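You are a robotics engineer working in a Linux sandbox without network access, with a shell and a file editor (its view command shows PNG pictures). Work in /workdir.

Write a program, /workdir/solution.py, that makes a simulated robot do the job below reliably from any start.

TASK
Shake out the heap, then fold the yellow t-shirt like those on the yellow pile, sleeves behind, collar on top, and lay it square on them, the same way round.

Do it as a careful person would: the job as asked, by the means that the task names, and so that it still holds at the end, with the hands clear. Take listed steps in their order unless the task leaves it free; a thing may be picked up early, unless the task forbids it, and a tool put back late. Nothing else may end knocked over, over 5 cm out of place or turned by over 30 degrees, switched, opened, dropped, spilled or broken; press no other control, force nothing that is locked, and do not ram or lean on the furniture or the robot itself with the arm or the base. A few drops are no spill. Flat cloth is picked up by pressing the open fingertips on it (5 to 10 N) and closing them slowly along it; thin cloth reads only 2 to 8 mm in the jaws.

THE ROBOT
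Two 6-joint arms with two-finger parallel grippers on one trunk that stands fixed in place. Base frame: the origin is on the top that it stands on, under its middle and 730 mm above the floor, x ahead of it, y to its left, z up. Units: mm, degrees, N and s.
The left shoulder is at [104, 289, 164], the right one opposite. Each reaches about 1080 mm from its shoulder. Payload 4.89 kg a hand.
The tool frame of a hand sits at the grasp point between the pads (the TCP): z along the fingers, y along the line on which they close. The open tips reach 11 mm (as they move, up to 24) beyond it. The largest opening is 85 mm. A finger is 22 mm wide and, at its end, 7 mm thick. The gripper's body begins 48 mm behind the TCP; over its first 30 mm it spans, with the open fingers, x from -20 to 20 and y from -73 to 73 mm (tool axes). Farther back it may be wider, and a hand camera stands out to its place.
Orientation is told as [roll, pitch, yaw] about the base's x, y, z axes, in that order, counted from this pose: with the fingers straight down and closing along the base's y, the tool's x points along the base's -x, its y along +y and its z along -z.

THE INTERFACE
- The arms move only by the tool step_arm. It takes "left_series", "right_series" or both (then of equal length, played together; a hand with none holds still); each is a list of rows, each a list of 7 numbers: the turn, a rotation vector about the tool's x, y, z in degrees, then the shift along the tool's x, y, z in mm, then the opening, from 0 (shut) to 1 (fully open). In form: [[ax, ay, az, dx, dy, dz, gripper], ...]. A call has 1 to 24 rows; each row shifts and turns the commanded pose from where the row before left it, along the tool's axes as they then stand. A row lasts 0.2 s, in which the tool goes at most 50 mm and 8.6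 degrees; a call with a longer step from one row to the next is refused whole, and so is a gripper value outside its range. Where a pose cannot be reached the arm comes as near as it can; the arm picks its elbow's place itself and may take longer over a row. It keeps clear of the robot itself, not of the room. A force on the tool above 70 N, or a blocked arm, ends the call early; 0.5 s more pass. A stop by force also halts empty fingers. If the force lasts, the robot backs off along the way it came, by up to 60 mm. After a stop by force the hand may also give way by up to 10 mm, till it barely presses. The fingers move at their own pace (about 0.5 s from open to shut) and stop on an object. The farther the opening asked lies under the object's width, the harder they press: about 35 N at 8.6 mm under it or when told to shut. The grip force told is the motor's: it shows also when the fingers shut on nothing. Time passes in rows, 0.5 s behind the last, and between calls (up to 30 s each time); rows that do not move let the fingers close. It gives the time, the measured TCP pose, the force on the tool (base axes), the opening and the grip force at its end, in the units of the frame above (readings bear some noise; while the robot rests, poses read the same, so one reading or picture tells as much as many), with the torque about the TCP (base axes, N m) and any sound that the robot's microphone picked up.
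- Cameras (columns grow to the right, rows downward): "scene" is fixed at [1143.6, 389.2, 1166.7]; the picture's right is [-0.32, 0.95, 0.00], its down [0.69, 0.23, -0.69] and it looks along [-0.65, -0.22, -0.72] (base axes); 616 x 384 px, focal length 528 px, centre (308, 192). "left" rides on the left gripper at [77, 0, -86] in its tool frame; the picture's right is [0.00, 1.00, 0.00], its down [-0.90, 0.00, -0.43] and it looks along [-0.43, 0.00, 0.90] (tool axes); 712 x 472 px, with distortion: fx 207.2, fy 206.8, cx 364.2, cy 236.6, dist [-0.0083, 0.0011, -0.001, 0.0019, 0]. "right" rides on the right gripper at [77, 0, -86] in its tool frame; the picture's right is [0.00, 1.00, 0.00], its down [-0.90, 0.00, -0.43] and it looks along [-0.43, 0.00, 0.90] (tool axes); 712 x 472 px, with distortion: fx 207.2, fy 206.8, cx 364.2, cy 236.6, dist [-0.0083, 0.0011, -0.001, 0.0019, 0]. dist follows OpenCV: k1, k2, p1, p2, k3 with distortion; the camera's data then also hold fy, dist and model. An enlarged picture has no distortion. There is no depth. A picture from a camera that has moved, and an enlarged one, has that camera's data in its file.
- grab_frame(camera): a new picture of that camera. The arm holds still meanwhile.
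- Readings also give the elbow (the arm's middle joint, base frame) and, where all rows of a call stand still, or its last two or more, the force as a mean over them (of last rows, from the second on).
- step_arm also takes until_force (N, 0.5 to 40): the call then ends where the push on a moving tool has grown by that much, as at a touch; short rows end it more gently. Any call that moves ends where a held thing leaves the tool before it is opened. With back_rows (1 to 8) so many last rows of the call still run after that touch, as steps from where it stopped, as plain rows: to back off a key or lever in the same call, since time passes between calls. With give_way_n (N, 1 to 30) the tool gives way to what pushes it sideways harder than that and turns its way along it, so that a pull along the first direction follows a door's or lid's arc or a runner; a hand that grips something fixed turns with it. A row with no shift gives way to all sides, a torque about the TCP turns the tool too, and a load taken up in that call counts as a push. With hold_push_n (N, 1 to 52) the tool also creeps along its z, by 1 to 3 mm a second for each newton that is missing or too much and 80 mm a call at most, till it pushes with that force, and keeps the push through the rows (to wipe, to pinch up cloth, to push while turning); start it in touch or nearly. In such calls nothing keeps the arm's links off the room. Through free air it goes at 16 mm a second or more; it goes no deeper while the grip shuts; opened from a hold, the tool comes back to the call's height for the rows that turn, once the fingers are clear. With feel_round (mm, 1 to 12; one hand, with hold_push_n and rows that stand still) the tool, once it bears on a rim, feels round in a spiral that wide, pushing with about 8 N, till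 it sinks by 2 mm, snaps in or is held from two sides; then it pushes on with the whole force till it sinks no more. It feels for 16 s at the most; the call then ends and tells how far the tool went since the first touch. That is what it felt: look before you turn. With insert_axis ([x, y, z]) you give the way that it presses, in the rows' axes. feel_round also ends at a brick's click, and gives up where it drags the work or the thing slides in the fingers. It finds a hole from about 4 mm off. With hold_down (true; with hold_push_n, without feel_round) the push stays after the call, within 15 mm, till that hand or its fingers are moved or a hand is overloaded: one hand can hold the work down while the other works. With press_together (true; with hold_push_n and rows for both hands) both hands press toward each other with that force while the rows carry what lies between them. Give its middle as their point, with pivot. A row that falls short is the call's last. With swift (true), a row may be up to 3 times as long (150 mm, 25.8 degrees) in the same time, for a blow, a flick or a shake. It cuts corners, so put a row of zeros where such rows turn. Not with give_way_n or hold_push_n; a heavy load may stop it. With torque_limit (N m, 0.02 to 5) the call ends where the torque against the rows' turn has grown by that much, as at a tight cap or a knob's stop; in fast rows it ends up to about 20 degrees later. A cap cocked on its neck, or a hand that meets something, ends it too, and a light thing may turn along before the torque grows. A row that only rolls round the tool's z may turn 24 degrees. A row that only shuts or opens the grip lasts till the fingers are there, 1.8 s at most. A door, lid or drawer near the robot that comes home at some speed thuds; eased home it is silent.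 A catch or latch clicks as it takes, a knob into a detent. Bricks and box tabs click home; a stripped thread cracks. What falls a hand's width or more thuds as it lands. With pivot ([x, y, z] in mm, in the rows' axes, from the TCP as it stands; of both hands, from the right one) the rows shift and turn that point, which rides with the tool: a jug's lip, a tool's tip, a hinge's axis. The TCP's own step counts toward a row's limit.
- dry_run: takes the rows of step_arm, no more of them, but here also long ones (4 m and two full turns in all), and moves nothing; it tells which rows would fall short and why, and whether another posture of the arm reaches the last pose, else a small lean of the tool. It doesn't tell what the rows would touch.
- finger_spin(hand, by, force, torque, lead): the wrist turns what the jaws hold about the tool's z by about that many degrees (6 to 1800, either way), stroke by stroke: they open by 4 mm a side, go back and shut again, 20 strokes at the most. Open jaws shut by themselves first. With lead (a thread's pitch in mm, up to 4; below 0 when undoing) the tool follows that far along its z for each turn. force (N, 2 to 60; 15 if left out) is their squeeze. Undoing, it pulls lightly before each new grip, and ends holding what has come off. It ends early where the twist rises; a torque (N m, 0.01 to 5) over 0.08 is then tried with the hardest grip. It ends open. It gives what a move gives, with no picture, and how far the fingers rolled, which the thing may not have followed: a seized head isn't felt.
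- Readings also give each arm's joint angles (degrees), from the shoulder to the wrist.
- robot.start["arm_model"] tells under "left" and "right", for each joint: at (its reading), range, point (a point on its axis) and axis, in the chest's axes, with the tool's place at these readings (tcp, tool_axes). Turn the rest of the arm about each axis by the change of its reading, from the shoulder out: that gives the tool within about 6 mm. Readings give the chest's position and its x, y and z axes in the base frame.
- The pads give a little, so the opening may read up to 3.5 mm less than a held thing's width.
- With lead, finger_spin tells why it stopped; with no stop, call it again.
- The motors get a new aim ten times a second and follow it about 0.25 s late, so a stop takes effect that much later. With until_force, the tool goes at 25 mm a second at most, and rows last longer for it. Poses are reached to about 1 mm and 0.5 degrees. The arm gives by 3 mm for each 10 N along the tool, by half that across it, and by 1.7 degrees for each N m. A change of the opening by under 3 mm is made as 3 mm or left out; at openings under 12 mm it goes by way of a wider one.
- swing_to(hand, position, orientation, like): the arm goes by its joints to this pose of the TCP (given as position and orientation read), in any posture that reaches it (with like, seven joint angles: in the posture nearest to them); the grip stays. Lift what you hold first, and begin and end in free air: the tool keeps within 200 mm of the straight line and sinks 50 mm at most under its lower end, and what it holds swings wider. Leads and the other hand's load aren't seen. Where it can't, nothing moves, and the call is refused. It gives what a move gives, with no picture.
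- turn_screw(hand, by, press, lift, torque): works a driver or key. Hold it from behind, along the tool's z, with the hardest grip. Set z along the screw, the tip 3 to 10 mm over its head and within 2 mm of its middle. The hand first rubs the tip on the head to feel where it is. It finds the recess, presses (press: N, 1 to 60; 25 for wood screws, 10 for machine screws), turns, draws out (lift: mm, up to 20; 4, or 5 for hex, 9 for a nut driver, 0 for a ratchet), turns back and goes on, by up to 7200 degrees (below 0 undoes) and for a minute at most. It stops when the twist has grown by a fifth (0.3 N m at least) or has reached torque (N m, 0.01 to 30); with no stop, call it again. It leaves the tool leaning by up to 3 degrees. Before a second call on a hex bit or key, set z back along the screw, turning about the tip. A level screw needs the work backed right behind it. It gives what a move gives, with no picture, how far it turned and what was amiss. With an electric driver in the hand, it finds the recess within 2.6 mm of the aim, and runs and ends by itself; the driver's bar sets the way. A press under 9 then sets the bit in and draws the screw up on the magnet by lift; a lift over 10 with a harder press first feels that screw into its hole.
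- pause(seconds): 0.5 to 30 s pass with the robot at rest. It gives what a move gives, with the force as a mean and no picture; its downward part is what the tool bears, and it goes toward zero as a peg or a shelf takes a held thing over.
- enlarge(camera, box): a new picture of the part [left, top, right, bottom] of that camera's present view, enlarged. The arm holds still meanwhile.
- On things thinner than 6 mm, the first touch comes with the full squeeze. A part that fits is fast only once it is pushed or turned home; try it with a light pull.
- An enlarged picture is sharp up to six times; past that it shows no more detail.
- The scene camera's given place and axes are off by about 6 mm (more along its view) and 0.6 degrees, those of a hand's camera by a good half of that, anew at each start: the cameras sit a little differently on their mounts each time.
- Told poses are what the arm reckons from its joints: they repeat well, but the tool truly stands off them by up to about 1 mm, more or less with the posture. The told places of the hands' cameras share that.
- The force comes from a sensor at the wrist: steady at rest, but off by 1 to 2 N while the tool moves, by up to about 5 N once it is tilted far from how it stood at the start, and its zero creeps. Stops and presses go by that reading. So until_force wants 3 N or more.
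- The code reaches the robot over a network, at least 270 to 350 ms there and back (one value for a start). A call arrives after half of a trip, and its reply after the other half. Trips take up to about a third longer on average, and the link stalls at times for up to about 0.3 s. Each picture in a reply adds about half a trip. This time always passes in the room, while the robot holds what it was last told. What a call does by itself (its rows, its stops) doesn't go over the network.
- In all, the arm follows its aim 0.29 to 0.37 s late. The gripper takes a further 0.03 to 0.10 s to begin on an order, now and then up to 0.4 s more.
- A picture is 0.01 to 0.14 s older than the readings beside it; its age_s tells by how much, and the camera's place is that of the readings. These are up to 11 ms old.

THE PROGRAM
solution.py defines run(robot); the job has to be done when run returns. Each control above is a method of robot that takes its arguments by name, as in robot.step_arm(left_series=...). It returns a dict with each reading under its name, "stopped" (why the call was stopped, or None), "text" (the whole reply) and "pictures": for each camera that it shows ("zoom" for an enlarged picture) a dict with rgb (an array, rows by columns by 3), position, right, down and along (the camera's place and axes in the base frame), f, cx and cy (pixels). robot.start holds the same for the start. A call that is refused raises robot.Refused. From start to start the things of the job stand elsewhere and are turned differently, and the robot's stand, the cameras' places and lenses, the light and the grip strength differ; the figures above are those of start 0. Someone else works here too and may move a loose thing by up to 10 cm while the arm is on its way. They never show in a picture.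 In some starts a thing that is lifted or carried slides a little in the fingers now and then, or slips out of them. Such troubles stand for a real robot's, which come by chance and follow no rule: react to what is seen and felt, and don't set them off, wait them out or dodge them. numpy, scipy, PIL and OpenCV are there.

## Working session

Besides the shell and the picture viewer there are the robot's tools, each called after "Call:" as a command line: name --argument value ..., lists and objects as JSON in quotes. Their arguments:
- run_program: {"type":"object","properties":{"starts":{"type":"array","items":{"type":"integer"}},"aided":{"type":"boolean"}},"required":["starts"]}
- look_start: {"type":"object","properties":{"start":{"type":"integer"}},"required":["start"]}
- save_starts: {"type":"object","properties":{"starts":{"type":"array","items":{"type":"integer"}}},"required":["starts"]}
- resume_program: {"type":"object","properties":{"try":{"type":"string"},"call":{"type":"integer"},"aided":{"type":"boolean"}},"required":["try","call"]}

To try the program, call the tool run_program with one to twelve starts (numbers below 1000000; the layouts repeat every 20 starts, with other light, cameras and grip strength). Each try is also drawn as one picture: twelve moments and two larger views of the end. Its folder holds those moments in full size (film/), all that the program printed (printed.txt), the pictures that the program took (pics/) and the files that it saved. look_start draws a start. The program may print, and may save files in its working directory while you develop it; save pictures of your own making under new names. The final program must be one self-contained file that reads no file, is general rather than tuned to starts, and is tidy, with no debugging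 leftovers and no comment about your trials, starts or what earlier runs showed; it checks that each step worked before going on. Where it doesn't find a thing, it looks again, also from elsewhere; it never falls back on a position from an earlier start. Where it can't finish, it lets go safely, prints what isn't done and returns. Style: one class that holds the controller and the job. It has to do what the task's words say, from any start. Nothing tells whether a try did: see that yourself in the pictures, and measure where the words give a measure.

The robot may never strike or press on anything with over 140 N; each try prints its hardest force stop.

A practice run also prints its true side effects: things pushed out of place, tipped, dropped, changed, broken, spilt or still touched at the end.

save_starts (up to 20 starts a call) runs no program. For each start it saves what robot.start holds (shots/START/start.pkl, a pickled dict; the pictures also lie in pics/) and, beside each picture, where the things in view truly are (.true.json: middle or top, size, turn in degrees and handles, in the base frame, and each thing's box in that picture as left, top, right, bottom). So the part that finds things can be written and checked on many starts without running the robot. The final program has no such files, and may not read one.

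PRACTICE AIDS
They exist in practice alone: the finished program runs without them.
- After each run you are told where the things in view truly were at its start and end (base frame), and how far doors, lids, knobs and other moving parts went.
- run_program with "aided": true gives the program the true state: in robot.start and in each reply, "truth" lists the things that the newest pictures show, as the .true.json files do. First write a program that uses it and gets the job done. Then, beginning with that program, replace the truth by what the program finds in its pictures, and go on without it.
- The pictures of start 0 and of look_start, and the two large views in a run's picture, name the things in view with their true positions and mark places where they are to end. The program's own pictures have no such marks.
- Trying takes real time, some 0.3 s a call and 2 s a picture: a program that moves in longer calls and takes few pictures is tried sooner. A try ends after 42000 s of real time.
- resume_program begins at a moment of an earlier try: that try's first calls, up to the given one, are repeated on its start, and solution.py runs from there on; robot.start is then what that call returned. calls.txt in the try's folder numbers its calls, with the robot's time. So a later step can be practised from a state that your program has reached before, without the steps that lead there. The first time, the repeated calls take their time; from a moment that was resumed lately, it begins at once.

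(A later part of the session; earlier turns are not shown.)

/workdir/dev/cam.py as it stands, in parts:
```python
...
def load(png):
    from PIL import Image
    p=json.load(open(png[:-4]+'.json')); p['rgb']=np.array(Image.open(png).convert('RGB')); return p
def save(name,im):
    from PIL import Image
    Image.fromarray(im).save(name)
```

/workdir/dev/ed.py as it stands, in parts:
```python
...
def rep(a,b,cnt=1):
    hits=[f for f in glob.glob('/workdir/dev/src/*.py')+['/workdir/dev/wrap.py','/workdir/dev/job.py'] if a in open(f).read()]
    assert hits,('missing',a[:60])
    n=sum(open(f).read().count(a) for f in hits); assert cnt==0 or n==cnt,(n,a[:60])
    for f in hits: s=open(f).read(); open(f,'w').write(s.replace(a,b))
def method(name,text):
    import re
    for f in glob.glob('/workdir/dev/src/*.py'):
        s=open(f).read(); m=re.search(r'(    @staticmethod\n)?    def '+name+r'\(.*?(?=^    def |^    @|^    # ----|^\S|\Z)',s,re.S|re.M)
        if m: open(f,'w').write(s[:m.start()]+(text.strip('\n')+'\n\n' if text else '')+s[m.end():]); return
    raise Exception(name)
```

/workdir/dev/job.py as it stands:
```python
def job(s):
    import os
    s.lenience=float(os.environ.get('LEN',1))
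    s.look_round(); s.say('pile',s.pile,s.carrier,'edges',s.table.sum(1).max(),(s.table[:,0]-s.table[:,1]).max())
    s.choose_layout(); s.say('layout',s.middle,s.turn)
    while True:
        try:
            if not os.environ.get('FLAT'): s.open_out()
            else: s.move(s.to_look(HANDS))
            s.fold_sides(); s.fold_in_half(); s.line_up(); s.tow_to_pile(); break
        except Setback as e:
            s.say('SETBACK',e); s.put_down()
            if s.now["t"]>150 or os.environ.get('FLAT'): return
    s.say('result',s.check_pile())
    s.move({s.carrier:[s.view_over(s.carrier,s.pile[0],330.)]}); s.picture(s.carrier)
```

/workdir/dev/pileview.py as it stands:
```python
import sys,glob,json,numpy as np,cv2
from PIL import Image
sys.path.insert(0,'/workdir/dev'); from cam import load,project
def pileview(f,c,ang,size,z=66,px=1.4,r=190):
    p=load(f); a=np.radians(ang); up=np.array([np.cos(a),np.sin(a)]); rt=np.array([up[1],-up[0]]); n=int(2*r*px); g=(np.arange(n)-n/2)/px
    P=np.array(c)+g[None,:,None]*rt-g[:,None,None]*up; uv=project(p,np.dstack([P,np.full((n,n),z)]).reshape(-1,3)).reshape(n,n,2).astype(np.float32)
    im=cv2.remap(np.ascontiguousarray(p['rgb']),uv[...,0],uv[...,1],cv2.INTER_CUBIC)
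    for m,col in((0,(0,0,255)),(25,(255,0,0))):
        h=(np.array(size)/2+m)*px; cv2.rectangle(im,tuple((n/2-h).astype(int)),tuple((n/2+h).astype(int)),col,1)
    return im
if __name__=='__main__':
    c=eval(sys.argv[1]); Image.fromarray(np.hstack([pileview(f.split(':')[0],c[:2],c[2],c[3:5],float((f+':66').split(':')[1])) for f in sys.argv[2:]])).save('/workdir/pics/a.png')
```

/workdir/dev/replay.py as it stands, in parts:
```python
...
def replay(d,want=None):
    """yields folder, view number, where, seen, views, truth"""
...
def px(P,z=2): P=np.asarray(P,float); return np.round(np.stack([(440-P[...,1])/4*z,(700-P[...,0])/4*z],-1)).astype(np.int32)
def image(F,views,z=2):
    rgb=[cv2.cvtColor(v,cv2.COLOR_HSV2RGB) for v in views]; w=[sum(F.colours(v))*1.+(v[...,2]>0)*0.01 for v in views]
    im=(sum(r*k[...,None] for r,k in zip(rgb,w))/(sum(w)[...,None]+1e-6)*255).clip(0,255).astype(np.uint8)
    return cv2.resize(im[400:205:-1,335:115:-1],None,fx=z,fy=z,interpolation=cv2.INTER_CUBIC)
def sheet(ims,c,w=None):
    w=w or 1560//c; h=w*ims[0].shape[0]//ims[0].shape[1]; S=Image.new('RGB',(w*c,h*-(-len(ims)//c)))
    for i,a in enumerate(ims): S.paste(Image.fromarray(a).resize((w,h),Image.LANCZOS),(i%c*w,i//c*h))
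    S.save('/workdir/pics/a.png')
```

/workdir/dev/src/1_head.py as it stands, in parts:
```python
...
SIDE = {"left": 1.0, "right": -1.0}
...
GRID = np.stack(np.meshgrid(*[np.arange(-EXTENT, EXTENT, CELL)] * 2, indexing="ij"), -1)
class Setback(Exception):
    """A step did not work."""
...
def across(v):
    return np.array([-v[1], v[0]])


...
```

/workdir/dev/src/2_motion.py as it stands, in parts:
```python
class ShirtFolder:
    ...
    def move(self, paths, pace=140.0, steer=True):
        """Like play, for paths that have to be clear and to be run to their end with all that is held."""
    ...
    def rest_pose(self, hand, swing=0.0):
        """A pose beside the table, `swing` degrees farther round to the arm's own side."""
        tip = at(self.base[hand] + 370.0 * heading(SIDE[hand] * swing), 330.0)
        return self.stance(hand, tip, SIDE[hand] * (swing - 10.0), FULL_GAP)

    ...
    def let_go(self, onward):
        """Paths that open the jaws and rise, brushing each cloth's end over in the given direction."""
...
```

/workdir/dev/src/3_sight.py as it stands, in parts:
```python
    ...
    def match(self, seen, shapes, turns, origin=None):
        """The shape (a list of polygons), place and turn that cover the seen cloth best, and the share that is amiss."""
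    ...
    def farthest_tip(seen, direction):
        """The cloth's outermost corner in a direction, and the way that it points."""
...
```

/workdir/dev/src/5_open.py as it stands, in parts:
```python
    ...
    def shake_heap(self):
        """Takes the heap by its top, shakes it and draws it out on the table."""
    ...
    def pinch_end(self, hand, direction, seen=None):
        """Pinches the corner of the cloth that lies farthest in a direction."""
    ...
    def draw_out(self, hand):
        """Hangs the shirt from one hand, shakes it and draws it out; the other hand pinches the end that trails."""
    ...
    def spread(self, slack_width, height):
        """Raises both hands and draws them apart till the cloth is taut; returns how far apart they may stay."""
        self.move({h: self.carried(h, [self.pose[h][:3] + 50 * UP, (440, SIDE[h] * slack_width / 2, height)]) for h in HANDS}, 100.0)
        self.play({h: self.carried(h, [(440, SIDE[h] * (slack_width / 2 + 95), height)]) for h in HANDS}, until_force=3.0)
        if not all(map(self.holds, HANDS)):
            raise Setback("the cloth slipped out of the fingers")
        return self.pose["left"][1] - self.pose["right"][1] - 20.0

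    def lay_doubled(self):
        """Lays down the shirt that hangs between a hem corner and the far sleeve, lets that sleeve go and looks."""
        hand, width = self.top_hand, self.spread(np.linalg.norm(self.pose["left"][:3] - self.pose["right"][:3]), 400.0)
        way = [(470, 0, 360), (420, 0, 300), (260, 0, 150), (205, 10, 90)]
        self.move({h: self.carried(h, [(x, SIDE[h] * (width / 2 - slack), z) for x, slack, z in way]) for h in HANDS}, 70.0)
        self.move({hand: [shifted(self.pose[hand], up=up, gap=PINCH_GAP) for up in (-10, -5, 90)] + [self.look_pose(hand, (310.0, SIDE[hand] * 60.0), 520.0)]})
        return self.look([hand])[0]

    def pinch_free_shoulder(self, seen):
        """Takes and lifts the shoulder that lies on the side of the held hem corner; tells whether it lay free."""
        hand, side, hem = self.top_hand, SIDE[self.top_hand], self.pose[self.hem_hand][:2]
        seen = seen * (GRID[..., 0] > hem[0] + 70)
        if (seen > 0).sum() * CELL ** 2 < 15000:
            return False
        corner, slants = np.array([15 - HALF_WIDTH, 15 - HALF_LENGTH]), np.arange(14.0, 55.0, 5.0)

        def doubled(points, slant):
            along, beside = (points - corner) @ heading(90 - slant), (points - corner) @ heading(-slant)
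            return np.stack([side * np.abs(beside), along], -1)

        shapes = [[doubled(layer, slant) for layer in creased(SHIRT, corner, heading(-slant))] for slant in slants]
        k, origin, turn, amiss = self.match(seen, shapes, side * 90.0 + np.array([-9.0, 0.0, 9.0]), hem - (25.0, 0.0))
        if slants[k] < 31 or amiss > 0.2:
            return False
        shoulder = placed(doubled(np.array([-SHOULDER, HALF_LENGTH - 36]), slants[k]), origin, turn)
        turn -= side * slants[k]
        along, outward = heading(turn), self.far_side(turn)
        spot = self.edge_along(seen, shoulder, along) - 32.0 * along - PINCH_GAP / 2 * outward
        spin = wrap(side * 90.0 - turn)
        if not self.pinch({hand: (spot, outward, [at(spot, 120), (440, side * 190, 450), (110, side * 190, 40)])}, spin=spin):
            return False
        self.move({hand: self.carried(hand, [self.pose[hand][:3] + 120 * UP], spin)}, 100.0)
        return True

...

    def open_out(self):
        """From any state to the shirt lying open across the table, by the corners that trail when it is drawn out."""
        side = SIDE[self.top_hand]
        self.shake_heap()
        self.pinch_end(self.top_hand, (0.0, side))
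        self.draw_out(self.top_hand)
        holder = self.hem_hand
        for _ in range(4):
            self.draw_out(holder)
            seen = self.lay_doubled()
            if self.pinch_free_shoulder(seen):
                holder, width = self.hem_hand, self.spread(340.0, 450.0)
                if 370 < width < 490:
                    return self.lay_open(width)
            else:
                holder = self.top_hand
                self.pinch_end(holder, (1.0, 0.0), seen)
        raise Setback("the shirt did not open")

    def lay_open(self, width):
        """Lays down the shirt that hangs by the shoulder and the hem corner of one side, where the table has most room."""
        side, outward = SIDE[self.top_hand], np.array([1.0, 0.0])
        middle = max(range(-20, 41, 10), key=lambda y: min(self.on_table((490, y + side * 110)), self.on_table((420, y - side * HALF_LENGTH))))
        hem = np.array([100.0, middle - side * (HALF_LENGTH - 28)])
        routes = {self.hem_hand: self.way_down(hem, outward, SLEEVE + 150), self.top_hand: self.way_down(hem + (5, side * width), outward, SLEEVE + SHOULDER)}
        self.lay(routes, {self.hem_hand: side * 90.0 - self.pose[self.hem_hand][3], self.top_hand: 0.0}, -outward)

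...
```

```bash
cd /workdir; cat > /tmp/pairs.py <<'E'
import glob,re
from PIL import Image,ImageDraw
ims=[]
for d in sorted(glob.glob('/workdir/runs/01[78]_start*')):
    for l in open(d+'/log.txt'):
        m=re.match(r'    view (\d+) lay_doubled',l)
        if m and (int(m[1])<=5 or '017' in d):
            k=int(m[1])
            for j in (k-2,k-1,k):
                a=Image.open(f'{d}/view{j:02d}.png').convert('RGB').crop((40,80,400,340)).resize((260,188),Image.LANCZOS); ImageDraw.Draw(a).text((2,2),d.split('/')[-1]+f' {j}'); ims.append(a)
S=Image.new('RGB',(1560,188*-(-len(ims)//6)))
for i,a in enumerate(ims): S.paste(a,(i%6*260,i//6*188))
S.save('/workdir/pics/a.png')
E
python3 /tmp/pairs.py; grep -c . runs/01[0-3]_start0/log.txt; grep -h 'view' runs/013_start0/log.txt | head -20
```

```text
runs/010_start0/log.txt:23
runs/011_start0/log.txt:36
runs/012_start0/log.txt:82
runs/013_start0/log.txt:92
    view 1 shake_heap
    view 2 pinch_trailing_end
    view 3 pinch_trailing_end
    view 4 pinch_trailing_end
    view 5 pinch_free_sleeve
    view 6 fold_sides
    view 7 fold_sides
    view 8 fold_sides
    view 9 fold_in_half
```

View /workdir/pics/a.png

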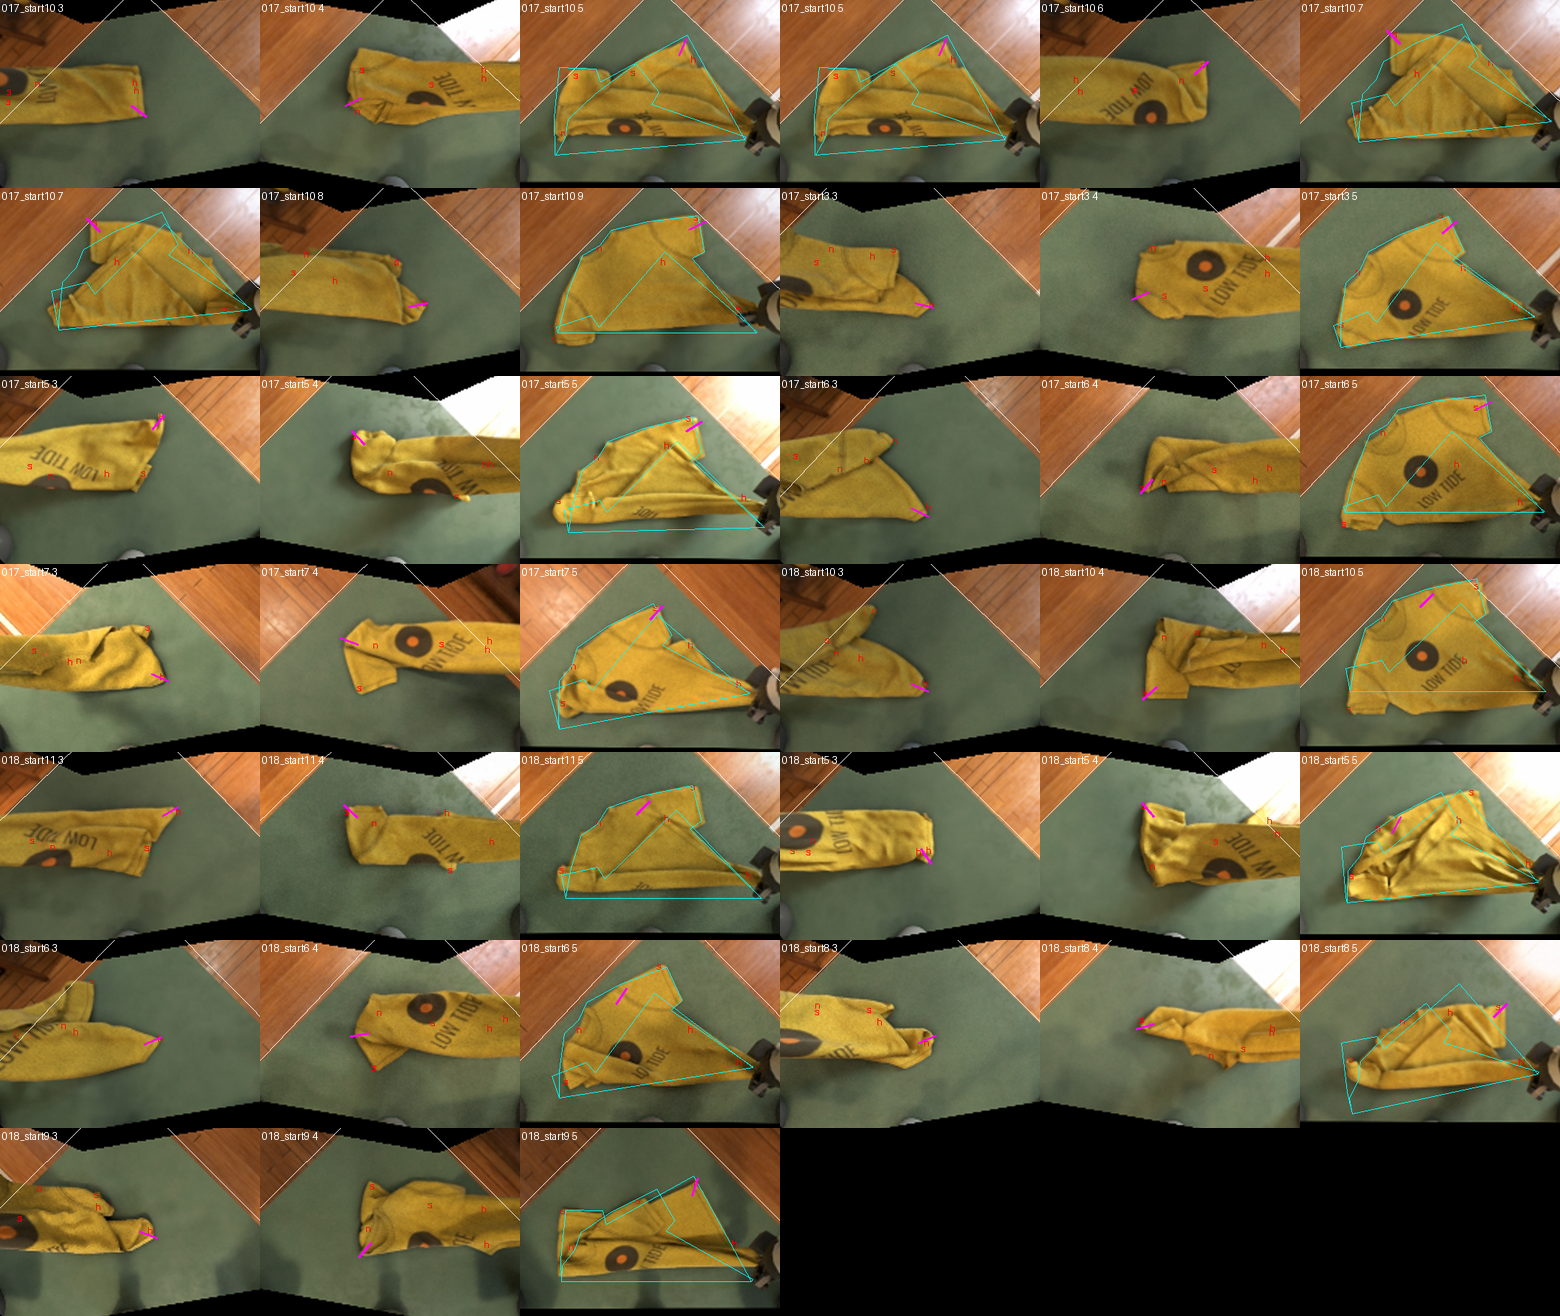

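```bash
cd /workdir/dev; cat ed.py; cat > /tmp/wedge.py <<'E'
exec(open('/workdir/dev/replay.py').read())
out=[]
for d in sorted(glob.glob('/workdir/runs/01[78]_start*')):
    try:
        for F,k,w,seen,views,T in replay(d,['lay_doubled']):
            out.append((d,k,seen,image(F,views),T))
    except Exception as e: print(d,e)
pickle.dump(out,open('/tmp/lays.pkl','wb'))
E
python3 /tmp/wedge.py; cat > /tmp/w2.py <<'E'
exec(open('/workdir/dev/replay.py').read())
ims=[]
for d,k,seen,im,T in pickle.load(open('/tmp/lays.pkl','rb')):
    tip,out=ShirtFolder.farthest_tip(seen,np.array([1.,0]))
    dist=np.linalg.norm(T[:,:2]-tip,axis=1)
    cloth=GRID[seen>0]-tip; r=np.linalg.norm(cloth,axis=1); ang=np.degrees(np.arctan2(cloth@across(-out),cloth@-out))
    spans=[np.percentile(ang[(r>a)&(r<a+14)],[1,99]) for a in (50,75,100,125,150)]
    print(d[-11:],k,'hhssn'[dist.argmin()],int(dist.min()),np.round(spans).astype(int).T.tolist(),[int(((r>a)&(r<a+14)).sum()*16/14/(a+7)*57.3) for a in (50,75,100,125,150)])
    im=im.copy(); cv2.circle(im,tuple(px(tip)),5,(255,0,255),2); cv2.putText(im,f'{d[-11:]} {k}',(50,100),0,0.5,(255,255,255)); ims.append(im[70:350,30:410])
sheet(ims,6)
E
python3 /tmp/w2.py
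```

```text
import glob
def rep(a,b,cnt=1):
    hits=[f for f in glob.glob('/workdir/dev/src/*.py')+['/workdir/dev/wrap.py','/workdir/dev/job.py'] if a in open(f).read()]
    assert hits,('missing',a[:60])
    n=sum(open(f).read().count(a) for f in hits); assert cnt==0 or n==cnt,(n,a[:60])
    for f in hits: s=open(f).read(); open(f,'w').write(s.replace(a,b))
def method(name,text):
    import re
    for f in glob.glob('/workdir/dev/src/*.py'):
        s=open(f).read(); m=re.search(r'(    @staticmethod\n)?    def '+name+r'\(.*?(?=^    def |^    @|^    # ----|^\S|\Z)',s,re.S|re.M)
        if m: open(f,'w').write(s[:m.start()]+(text.strip('\n')+'\n\n' if text else '')+s[m.end():]); return
    raise Exception(name)
/workdir/runs/017_start8 'NoneType' object is not subscriptable
017_start10 5 h 51 [[-48, -48, -47, -44, -42], [51, 58, 61, 62, 62]] [99, 110, 112, 109, 102]
017_start10 7 s 12 [[-45, -45, -43, -38, -48], [45, 45, 45, 43, 42]] [90, 95, 91, 82, 87]
017_start10 9 s 11 [[-49, -45, -44, -42, -41], [49, 50, 46, 36, 45]] [96, 100, 91, 81, 85]
/017_start3 5 s 20 [[-48, -46, -46, -45, -43], [49, 48, 47, 37, 44]] [96, 99, 97, 82, 85]
/017_start5 5 s 13 [[-52, -52, -52, -50, -49], [48, 45, 44, 28, 37]] [99, 102, 97, 80, 84]
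/017_start6 5 s 32 [[-55, -53, -53, -49, -46], [52, 53, 35, 43, 51]] [104, 113, 91, 93, 94]
/017_start7 5 s 7 [[-47, -46, -44, -42, -40], [48, 48, 54, 69, 68]] [96, 99, 98, 114, 106]
018_start10 5 s 16 [[-53, -51, -47, -44, -41], [54, 54, 36, 47, 54]] [105, 111, 86, 93, 93]
018_start11 5 s 11 [[-49, -46, -45, -43, -41], [50, 50, 46, 38, 45]] [98, 101, 91, 83, 84]
/018_start5 5 s 16 [[-50, -49, -48, -46, -43], [50, 49, 49, 57, 63]] [99, 103, 100, 105, 104]
/018_start5 11 h 125 [[-54, -53, -54, -52, -50], [53, 50, 49, 46, 50]] [106, 108, 106, 99, 98]
/018_start5 13 h 103 [[-49, -48, -48, -48, -47], [48, 46, 45, 57, 58]] [97, 99, 97, 108, 103]
/018_start5 15 h 77 [[-60, -64, -61, -59, -57], [48, 45, 45, 44, 47]] [107, 114, 110, 105, 102]
/018_start5 17 h 55 [[-57, -55, -56, -57, -64], [48, 44, 41, 40, 39]] [104, 104, 100, 99, 100]
/018_start6 5 s 18 [[-47, -44, -42, -41, -40], [51, 51, 51, 37, 46]] [98, 100, 97, 79, 83]
/018_start8 5 s 18 [[-42, -48, -49, -46, -45], [45, 45, 45, 37, 72]] [88, 99, 99, 84, 113]
/018_start8 7 h 9 [[-49, -47, -45, -44, -44], [46, 49, 49, 49, 49]] [94, 102, 98, 94, 90]
/018_start8 9 h 4 [[-48, -51, -50, -50, -50], [46, 45, 46, 47, 47]] [94, 103, 100, 97, 94]
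/018_start8 11 h 5 [[-51, -50, -49, -47, -47], [47, 46, 45, 45, 46]] [97, 102, 98, 93, 90]
/018_start9 5 h 5 [[-49, -47, -48, -47, -54], [50, 50, 49, 48, 48]] [99, 103, 101, 97, 101]
/018_start9 7 h 3 [[-53, -52, -51, -51, -52], [50, 46, 45, 44, 44]] [103, 103, 100, 97, 94]
/018_start9 9 h 4 [[-52, -59, -60, -61, -67], [46, 42, 41, 44, 52]] [97, 107, 104, 108, 117]
/018_start9 11 s 11 [[-48, -46, -43, -37, -45], [50, 49, 46, 46, 44]] [97, 100, 93, 84, 88]
```

View /workdir/pics/a.png

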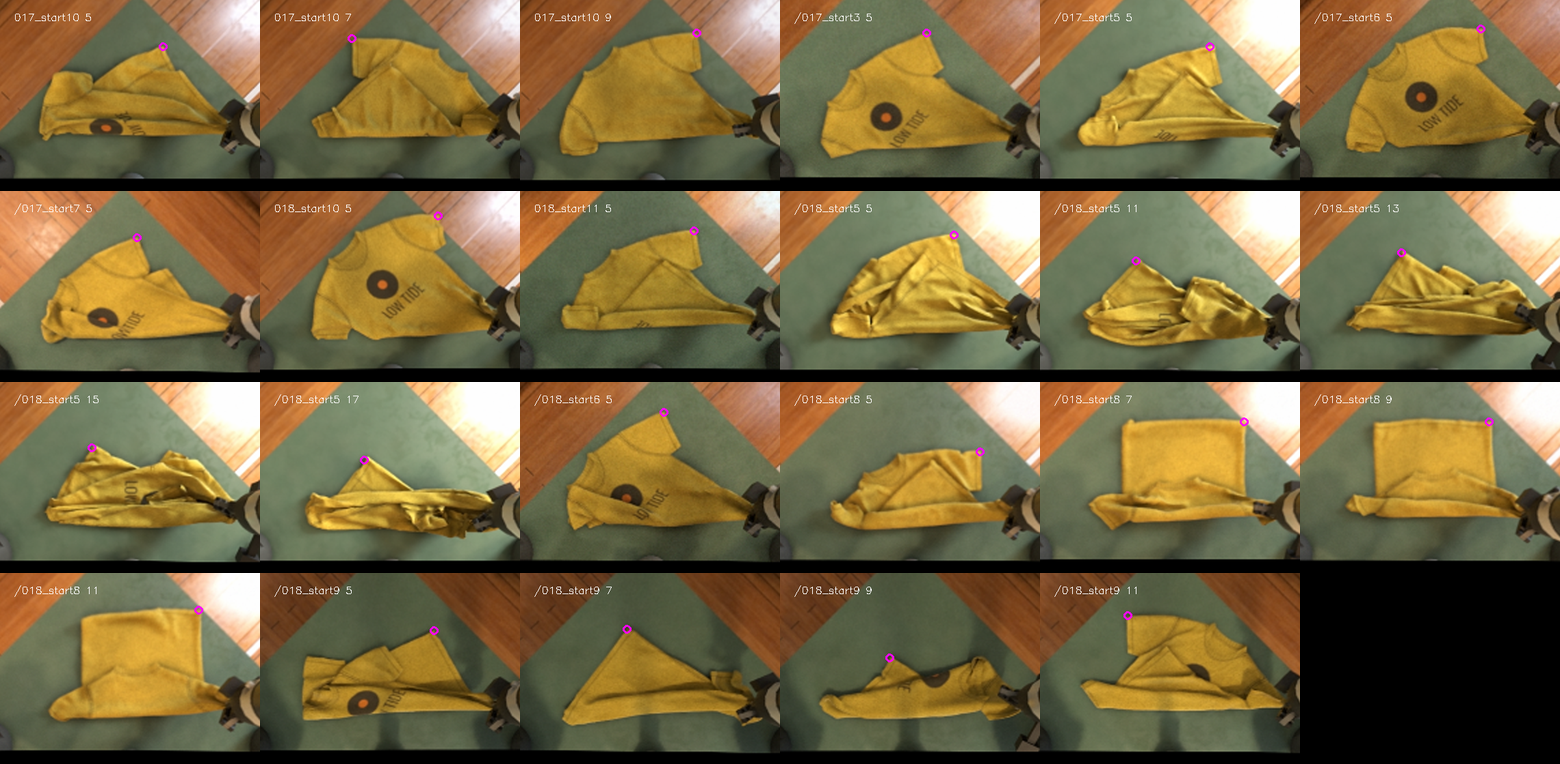

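```bash
cd /workdir/dev; cat > /tmp/e.py <<'E'
import sys; sys.path.insert(0,'/workdir/dev')
from ed import *
rep("if slants[k] < 31 or amiss > 0.2:","if slants[k] < 31 or amiss > 0.095 * self.lenience:")
method('open_out','''
    def ends_in_sleeve(self, seen, direction):
        """Whether the cloth's outermost corner narrows behind a cuff's width, as a sleeve does and the hem does not."""
        away = np.linalg.norm(GRID[seen > 0] - self.farthest_tip(seen, direction)[0], axis=1)
        inner, outer = ((np.abs(away - radius) < 7).sum() / radius for radius in (82.0, 132.0))
        return outer < 0.885 * inner

    def open_out(self):
        """From any state to the shirt lying open across the table, by the corners that trail when it is drawn out."""
        side, ahead = SIDE[self.top_hand], np.array([1.0, 0.0])
        self.shake_heap()
        self.pinch_end(self.top_hand, (0.0, side))
        self.draw_out(self.top_hand)
        holder = self.hem_hand
        for _ in range(7):
            self.draw_out(holder)
            seen, holder = self.lay_doubled(), self.top_hand
            if self.pinch_free_shoulder(seen):
                width = self.spread(340.0, 450.0)
                if 370 < width < 420:
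                    return self.lay_open(width)
                continue
            if not self.ends_in_sleeve(seen, ahead):
                holder = self.hem_hand
                self.move({holder: self.let_go({holder: (0, 0)})[holder], self.top_hand: [self.rest_pose(self.top_hand)]})
            self.pinch_end(holder, ahead, seen)
        raise Setback("the shirt did not open")
''')
E
python3 /tmp/e.py; grep -h 'PINCH' ../runs/018_start{6,10,11}/log.txt | sed 's/\[[-0-9,]*\]//g' | cut -c1-100 | column -c 200; python3 close.py 018 6 10 11; cp ../pics/a.png /tmp/c1.png; python3 close.py 017 3 7;  python3 -c "
from PIL import Image
a,b=Image.open('/tmp/c1.png'),Image.open('/workdir/pics/a.png'); s=Image.new('RGB',(a.width,a.height+b.height)); s.paste(a,(0,0)); s.paste(b,(0,a.height)); s.save('/workdir/pics/a.png')"
```

```text
bash: column: command not found
```

View /workdir/pics/a.png

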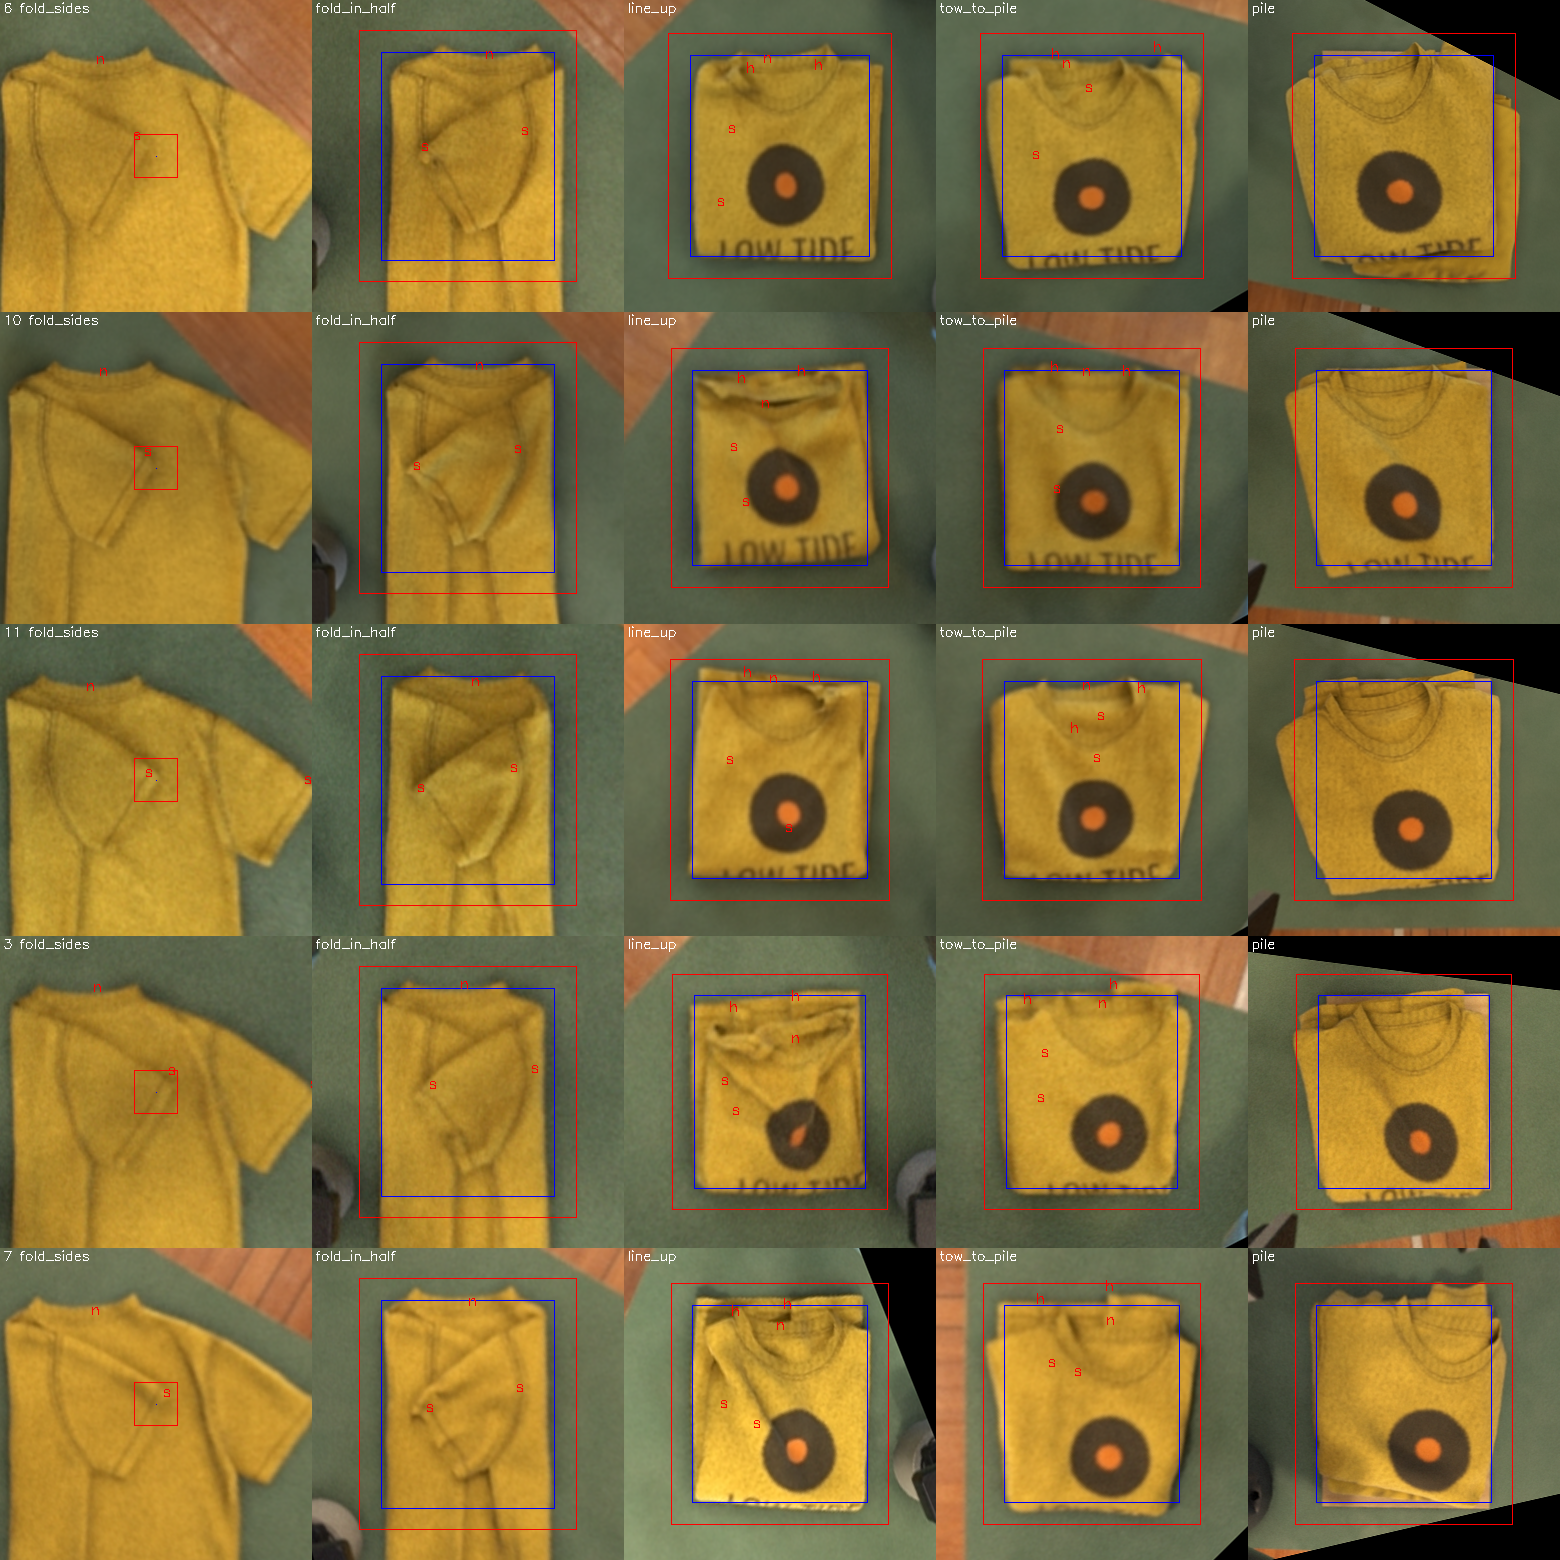

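```bash
cd /workdir; for d in 018_start6 018_start10 018_start11 017_start3 017_start7; do echo == $d; sed -n '/view .* fold_in_half/,$p' runs/$d/log.txt | cut -c1-170; done; tail -32 runs/018_start6/calls.txt | cut -c1-150
```

```text
== 018_start6
    view 9 fold_in_half
    box [214,-28] 90 [191,477]
    dry True
[2082|162.6] fold_in_half   l[285,202,7,-180,-36,0] F14 g50.8/3 r[144,193,5,0,-24,0] F9 g50.8/1
[2149|165.4] fold_in_half PINCH  l[288,179,10,-180,-36,0] F13 g2.3/23 r[146,170,8,0,-24,0] F10 g3.6/38
[2269|170.8] fold_in_half   l[286,-244,18,-180,-16,0] F2 g2.0/24 r[145,-236,18,0,-13,-28] F3 g3.6/37
    dry True
[2315|173.4] fold_in_half   l[286,-294,93,-180,-16,0] F1 g50.4/0 r[144,-286,104,0,-13,-28] F1 g49.7/0
[2321|176.3] fold_in_half   l[356,190,472,0,-4,0] F1 g85.2/0 r[357,-192,473,0,-4,0] F1 g85.2/0
    truth [[254,-259,10],[176,-264,7],[274,-190,26],[285,-105,21],[235,-271,12]] open 0.27 top 39
    view 10 line_up
    box [217,-159] 91 [199,234]
[2349|181.4] line_up   l[293,-47,12,-178,0,0] F1 g50.4/0 r[137,-52,11,1,0,0] F1 g50.4/0
[2434|184.2] line_up PINCH  l[293,-72,9,-179,0,0] F11 g6.4/22 r[138,-76,7,1,0,0] F5 g5.2/38
[2567|188.7] line_up   l[410,-194,235,-119,8,-14] F1 g4.4/38 r[334,-329,235,60,-2,11] F1 g4.4/38
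[2694|192.4] line_up   l[176,-60,19,-120,-1,0] F1 g4.4/38 r[98,-195,19,60,18,-19] F1 g4.4/38
    dry True
[2791|195.6] line_up   l[133,-35,95,-120,-19,-31] F1 g50.1/0 r[55,-171,105,60,18,-18] F1 g50.1/0
[2801|197.8] line_up   l[358,190,472,0,-4,0] F1 g84.8/0 r[360,-191,472,0,-4,0] F2 g84.8/0
    truth [[338,-192,11],[286,-298,11],[286,-207,5],[249,-116,13],[322,-198,14]] open 0.28 top 38
    view 11 tow_to_pile
    box [215,-171] 150 [232,222]
[2814|200.7] tow_to_pile   l[429,420,327,-10,0,0] F1 g84.8/0
[2845|204.2] tow_to_pile   r[77,-203,12,60,-12,-21] F2 g50.1/0
[2944|207.0] tow_to_pile PINCH  r[99,-215,10,60,-12,-21] F6 g3.2/32
[3132|212.7] tow_to_pile   r[-566,-330,72,64,0,0] F1 g2.9/30
[3194|214.8] tow_to_pile   r[-607,-302,147,64,0,0] F2 g50.1/0
[3198|216.6] check_pile   r[-474,-232,385,120,1,-3] F2 g85.2/0
    truth [[-312,-292,39],[-359,-395,40],[-369,-312,57],[-404,-221,59],[-334,-306,52]] open 0.28 top 81
result ([-452,-290],-28,[241,262])
[3204|218.6] job   r[-474,-233,214,120,2,-3] F1 g85.2/0
== 018_start10
    view 9 fold_in_half
    box [196,-14] 90 [196,472]
   path fold_in_half (2.09,both arms,{l:[266,211,24,-180,-36,0,50] r:[126,209,24,0,-24,0,50]}) 0.2s
    dry False
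   path fold_in_half (2.09,both arms,{l:[266,211,24,0,-36,0,50] r:[126,209,24,0,-24,0,50]}) 0.2s
    dry True
   path fold_in_half (2.30,left arm,{l:[126,209,24,0,-24,0,50] r:[266,211,24,0,-36,0,50]}) 0.2s
    dry True
   path fold_in_half (-4,both arms,{l:[266,211,24,0,-36,0,50] r:[126,209,24,180,0,0,50]}) 0.2s
    dry False
    dry True
[2184|169.2] fold_in_half   l[125,210,7,0,-36,0] F10 g50.8/2 r[266,212,7,180,-36,0] F13 g50.5/2
[2257|172.6] fold_in_half PINCH  l[128,186,9,0,-36,0] F13 g3.5/36 r[269,188,10,180,-36,0] F10 g4.1/36
[2384|178.3] fold_in_half   l[130,-223,17,0,-16,-16] F3 g3.5/36 r[270,-226,20,180,-24,-7] F5 g4.1/36
    dry True
[2467|181.2] fold_in_half   l[130,-273,98,0,-40,-16] F1 g50.5/0 r[270,-275,97,180,-48,-7] F2 g49.9/0
[2487|184.1] fold_in_half   l[358,188,472,0,-4,0] F0 g85.3/0 r[360,-189,474,0,-4,0] F1 g85.3/0
    truth [[231,-264,11],[161,-259,11],[252,-188,23],[250,-123,14],[209,-230,24]] open 0.26 top 50
    view 10 line_up
    box [204,-154] 80 [199,223]
[2514|188.9] line_up   l[299,-65,11,-10,-24,4] F1 g50.5/0 r[146,-39,12,-10,-12,2] F2 g49.9/0
[2644|192.3] line_up PINCH  l[293,-89,10,-10,-24,4] F9 g6.4/21 r[141,-63,9,-10,-12,2] F7 g6.4/23
[2825|198.0] line_up   l[409,-203,234,59,0,-29] F1 g6.1/18 r[329,-336,236,59,-3,10] F1 g5.5/36
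[2961|201.6] line_up   l[179,-63,20,59,5,-22] F1 g6.1/19 r[98,-196,20,59,4,-11] F1 g5.2/36
   path line_up (-1.35,left mast,{l:[132,-33,59,59,-7,-42,50] r:[51,-166,56,59,4,-11,50]}) 0.0s
    dry True
[3047|204.5] line_up   l[157,-50,101,59,-7,-42] F2 g50.5/0 r[76,-182,99,59,4,-11] F1 g49.6/0
[3052|206.5] line_up   l[359,188,472,0,-4,-1] F2 g85.3/0 r[359,-190,472,0,-4,0] F2 g85.3/0
    truth [[343,-202,11],[299,-272,8],[278,-173,25],[219,-137,11],[321,-231,9]] open 0.28 top 34
    view 11 tow_to_pile
    box [220,-184] 151 [215,231]
[3064|209.3] tow_to_pile   l[430,419,328,-10,0,0] F1 g85.3/0
    dry True
[3093|213.0] tow_to_pile   r[82,-207,13,61,-12,-21] F2 g50.5/0
[3202|216.4] tow_to_pile PINCH  r[104,-219,12,61,-12,-21] F9 g7.2/20
[3412|221.9] tow_to_pile   r[-611,-274,72,54,0,0] F1 g6.4/18
[3459|224.1] tow_to_pile   r[-649,-241,148,54,0,0] F1 g50.5/0
[3464|226.6] check_pile   r[-519,-200,384,120,2,-4] F1 g85.3/0
    truth [[-345,-270,61],[-402,-334,59],[-427,-245,71],[-468,-202,62],[-390,-309,57]] open 0.28 top 84
result ([-478,-252],-32,[214,233])
[3469|228.6] job   r[-520,-201,215,120,2,-4] F1 g85.3/0
== 018_start11
    view 8 fold_in_half
    box [245,-14] 93 [196,475]
    dry True
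[1902|146.2] fold_in_half   l[163,207,3,3,-12,-1] F2 g50.0/0 r[304,213,6,3,-24,-1] F4 g50.0/1
[1954|149.0] fold_in_half PINCH  l[166,182,5,3,-12,-1] F10 g3.6/42 r[306,189,9,3,-24,-1] F8 g1.5/37
[2043|154.1] fold_in_half   l[182,-225,20,3,1,-16] F2 g3.6/42 r[322,-219,19,3,-15,-17] F2 g1.1/36
[2084|156.5] fold_in_half   l[186,-274,101,3,-11,-17] F0 g50.0/0 r[324,-268,101,3,-27,-18] F2 g50.0/0
[2096|158.5] fold_in_half   l[360,192,473,0,-4,-1] F0 g85.1/0 r[358,-188,474,0,-4,0] F1 g85.1/0
    truth [[303,-274,13],[223,-272,7],[317,-173,20],[245,-98,5],[273,-268,16]] open 0.27 top 39
    view 9 line_up
    box [258,-152] 93 [203,226]
[2122|163.7] line_up   l[331,-40,13,-177,0,0] F1 g50.0/0 r[172,-52,12,3,0,0] F1 g50.0/0
[2187|166.5] line_up PINCH  l[332,-65,10,-177,0,0] F6 g8.0/6 r[174,-75,9,3,0,0] F5 g2.9/29
[2284|170.7] line_up   l[412,-201,236,-122,8,-15] F1 g5.1/41 r[330,-335,237,58,-12,-4] F0 g2.5/27
[2386|175.2] line_up   l[182,-60,21,-122,5,-22] F1 g5.1/41 r[99,-196,21,58,-4,-25] F2 g2.5/27
   path line_up (3,left mast,{l:[135,-30,59,-122,-7,-42,50] r:[51,-166,56,58,-4,-25,50]}) 0.0s
    dry True
[2444|178.2] line_up   l[138,-33,102,-121,-7,-42] F2 g50.0/0 r[57,-170,100,58,-4,-25] F1 g50.4/0
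[2450|180.6] line_up   l[358,189,473,0,-4,0] F1 g85.1/0 r[361,-189,473,0,-4,0] F1 g85.1/0
    truth [[285,-183,2],[286,-273,8],[282,-218,23],[243,-189,4],[321,-220,7]] open 0.28 top 39
    view 10 tow_to_pile
    box [223,-172] 150 [227,221]
[2459|183.4] tow_to_pile   l[429,419,329,-10,0,0] F1 g85.1/0
[2478|186.8] tow_to_pile   r[88,-201,13,60,-6,-11] F2 g50.4/0
[2535|189.7] tow_to_pile PINCH  r[109,-214,9,60,-6,-11] F6 g3.6/35
[2770|196.7] tow_to_pile   r[-517,-235,69,51,0,0] F1 g3.6/36
[2831|198.9] tow_to_pile   r[-553,-197,144,50,0,0] F0 g49.6/0
[2840|200.6] check_pile   r[-424,-166,382,120,2,-4] F1 g85.1/0
    truth [[-251,-252,61],[-324,-311,63],[-335,-257,61],[-363,-227,55],[-295,-269,60]] open 0.3 top 85
result ([-383,-218],-40,[230,239])
[2850|202.6] job   r[-424,-167,212,120,2,-4] F1 g85.1/0
== 017_start3
    view 9 fold_in_half
    box [177,-12] 92 [187,475]
   path fold_in_half (-19,both arms,{l:[242,205,24,2,-36,-1,50] r:[97,212,24,2,-24,-1,50]}) 0.1s
   path fold_in_half (-19,both arms,{l:[242,205,24,-178,-36,-1,50] r:[97,212,24,2,-24,-1,50]}) 0.2s
   path fold_in_half (-13,both arms,{l:[242,205,56,2,-36,-1,50] r:[97,212,56,182,-12,0,50]}) 0.2s
   path fold_in_half (3,both arms,{l:[242,205,116,-178,-36,-1,50] r:[97,212,116,182,-24,-1,50]}) 0.2s
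    dry False
   path fold_in_half (-19,left arm,{l:[97,212,10,2,-24,-1,50] r:[242,205,10,2,-36,-1,50]}) 0.2s
   path fold_in_half (-13,both arms,{l:[97,212,10,-178,-12,0,50] r:[242,205,10,2,-36,-1,50]}) 0.2s
   path fold_in_half (-20,left arm,{l:[97,212,40,2,-12,0,50] r:[242,205,40,182,-30,-1,50]}) 0.2s
   path fold_in_half (3,both arms,{l:[97,212,10,-178,-24,-1,50] r:[242,205,10,182,-36,-1,50]}) 0.2s
    dry True
[2281|169.5] fold_in_half   l[96,211,5,-178,-24,-1] F5 g50.3/0 r[241,205,7,182,-36,-2] F13 g50.8/2
[2324|172.2] fold_in_half PINCH  l[98,186,8,-178,-24,-1] F13 g4.4/21 r[245,182,11,182,-36,-1] F9 g2.7/12
[2413|177.8] fold_in_half   l[113,-216,17,-178,1,-16] F3 g3.6/33 r[255,-201,18,182,-21,-7] F2 g2.7/11
    dry False
    dry False
[2466|180.8] fold_in_half   l[113,-216,98,-178,1,-16] F1 g50.0/0 r[253,-200,96,182,-21,-7] F1 g50.0/0
[2479|183.4] fold_in_half   l[357,190,473,0,-4,0] F1 g85.2/0 r[354,-189,474,0,-4,0] F1 g84.8/0
    truth [[240,-227,11],[168,-237,7],[253,-143,16],[241,-109,9],[170,-189,27]] open 0.26 top 56
    view 10 line_up
    box [189,-128] 88 [192,227]
    dry True
[2501|188.6] line_up   l[267,-24,12,-2,-36,1] F1 g50.0/0 r[117,-20,11,-2,-24,1] F2 g50.0/0
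[2551|191.3] line_up PINCH  l[265,-48,12,-2,-36,1] F9 g5.6/24 r[117,-44,11,-2,-23,1] F8 g6.5/21
[2652|197.1] line_up   l[405,-199,234,61,-14,-20] F1 g5.3/24 r[332,-329,235,60,-10,-4] F0 g6.0/19
[2710|200.3] line_up   l[171,-65,20,60,-18,-27] F1 g5.6/24 r[97,-196,20,61,4,-11] F1 g6.0/19
    dry True
[2757|203.9] line_up   l[128,-41,95,61,-23,-38] F1 g50.3/0 r[54,-171,98,61,3,-11] F1 g50.3/0
[2761|206.0] line_up   l[360,188,473,0,-4,0] F1 g85.2/0 r[359,-191,472,0,-4,0] F1 g85.2/0
    truth [[348,-164,11],[317,-260,7],[284,-154,25],[240,-126,9],[303,-239,13]] open 0.29 top 40
    view 11 tow_to_pile
    box [218,-181] 152 [212,237]
[2769|208.8] tow_to_pile   l[431,419,328,-10,0,0] F0 g85.2/0
[2784|212.2] tow_to_pile   r[78,-204,12,62,-11,-21] F2 g50.3/0
[2832|215.0] tow_to_pile PINCH  r[99,-216,10,62,-12,-21] F9 g6.5/26
[2928|220.8] tow_to_pile   r[-509,-127,70,40,0,0] F1 g6.0/24
[2957|222.9] tow_to_pile   r[-538,-86,145,40,0,0] F0 g50.0/0
[2960|224.7] check_pile   r[-416,-86,383,120,2,-4] F0 g85.2/0
    truth [[-236,-168,59],[-308,-237,60],[-308,-136,73],[-330,-93,60],[-321,-222,61]] open 0.29 top 91
result ([-377,-139],-48,[209,230])
[2964|226.7] job   r[-415,-87,213,120,2,-4] F1 g85.2/0
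== 017_start7
    view 9 fold_in_half
    box [171,0] 75 [192,484]
    dry False
    dry True
[2163|160.9] fold_in_half   l[296,196,6,-15,-36,9] F7 g50.8/1 r[159,241,4,165,0,0] F1 g50.0/0
[2223|163.7] fold_in_half PINCH  l[291,173,9,-15,-35,9] F13 g3.2/5 r[154,218,4,165,0,0] F7 g3.6/8
[2313|169.3] fold_in_half   l[189,-210,16,-15,-35,-7] F3 g2.8/4 r[48,-182,18,165,1,-21] F2 g2.4/4
[2343|171.4] fold_in_half   l[175,-259,97,-15,-35,-7] F4 g50.8/0 r[35,-231,101,165,1,-21] F1 g50.4/0
[2351|174.1] fold_in_half   l[355,189,472,0,-4,0] F1 g85.2/0 r[358,-190,473,0,-4,0] F0 g85.2/0
    truth [[148,-249,9],[89,-234,7],[199,-155,15],[173,-119,6],[106,-214,17]] open 0.26 top 47
    view 10 line_up
    box [139,-130] 68 [202,238]
    dry True
    dry True
    dry True
   path line_up (-2.69,right mast,{l:[254,-56,64,-22,-33,13,50] r:[108,4,64,158,0,0,50]}) 0.2s
    dry True
    dry True
    dry True
[2379|181.8] line_up   l[107,3,10,-22,-33,14] F1 g50.4/0 r[254,-57,12,158,-33,13] F4 g50.4/0
[2426|184.5] line_up PINCH  l[97,-20,12,-22,-33,13] F11 g6.4/15 r[245,-79,13,158,-33,13] F8 g6.4/15
[2522|189.7] line_up   l[282,-18,234,44,11,-11] F1 g3.6/29 r[397,93,235,224,-12,-34] F2 g4.8/28
[2591|193.5] line_up   l[95,176,18,44,8,9] F2 g3.6/29 r[208,286,21,224,-23,1] F3 g4.4/29
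[2624|195.6] line_up   l[60,212,92,44,8,9] F1 g50.8/0 r[174,322,102,224,-23,1] F1 g50.0/0
[2629|198.7] line_up   l[357,188,472,0,-4,0] F1 g85.2/0 r[360,-190,473,0,-4,0] F0 g84.8/0
    truth [[346,129,11],[300,63,12],[285,171,24],[256,157,5],[272,90,12]] open 0.29 top 37
    view 11 tow_to_pile
    box [218,172] 135 [220,244]
[2637|201.2] tow_to_pile   r[432,-420,328,10,-1,0] F1 g84.8/0
    dry True
[2651|204.8] tow_to_pile   l[74,191,10,45,9,9] F1 g50.4/0
[2690|207.6] tow_to_pile PINCH  l[92,175,2,45,9,9] F9 g2.4/24
[2813|214.8] tow_to_pile   l[-205,647,71,-40,8,35] F3 g2.0/23
[2847|217.2] tow_to_pile   l[-170,684,158,-40,-1,43] F2 g50.0/0
[2850|219.1] check_pile   l[-235,454,384,-120,2,4] F2 g84.8/0
    truth [[-269,380,33],[-332,429,44],[-230,444,69],[-241,461,55],[-311,470,63]] open 0.29 top 89
result ([-211,509],-135,[205,238])
[2855|220.9] job   l[-235,454,214,-120,2,4] F1 g84.8/0
68 152.4 s step_arm
69 154.8 s step_arm
70 156.6 s step_arm
71 157.0 s grab_frame
72 157.5 s grab_frame
73 158.6 s dry_run
74 162.6 s step_arm
75 165.4 s step_arm
76 170.8 s step_arm
77 171.2 s dry_run
78 173.4 s step_arm
79 176.3 s step_arm
80 176.7 s grab_frame
81 177.2 s grab_frame
82 181.4 s step_arm
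83 184.2 s step_arm
84 188.7 s step_arm
85 192.4 s step_arm
86 192.8 s dry_run
87 195.6 s step_arm
88 197.8 s step_arm
89 198.2 s grab_frame
90 198.7 s grab_frame
91 200.7 s step_arm
92 204.2 s step_arm
93 207.0 s step_arm
94 212.7 s step_arm
95 214.8 s step_arm
96 216.6 s step_arm
97 216.9 s grab_frame
98 218.6 s step_arm
99 219.0 s grab_frame
```

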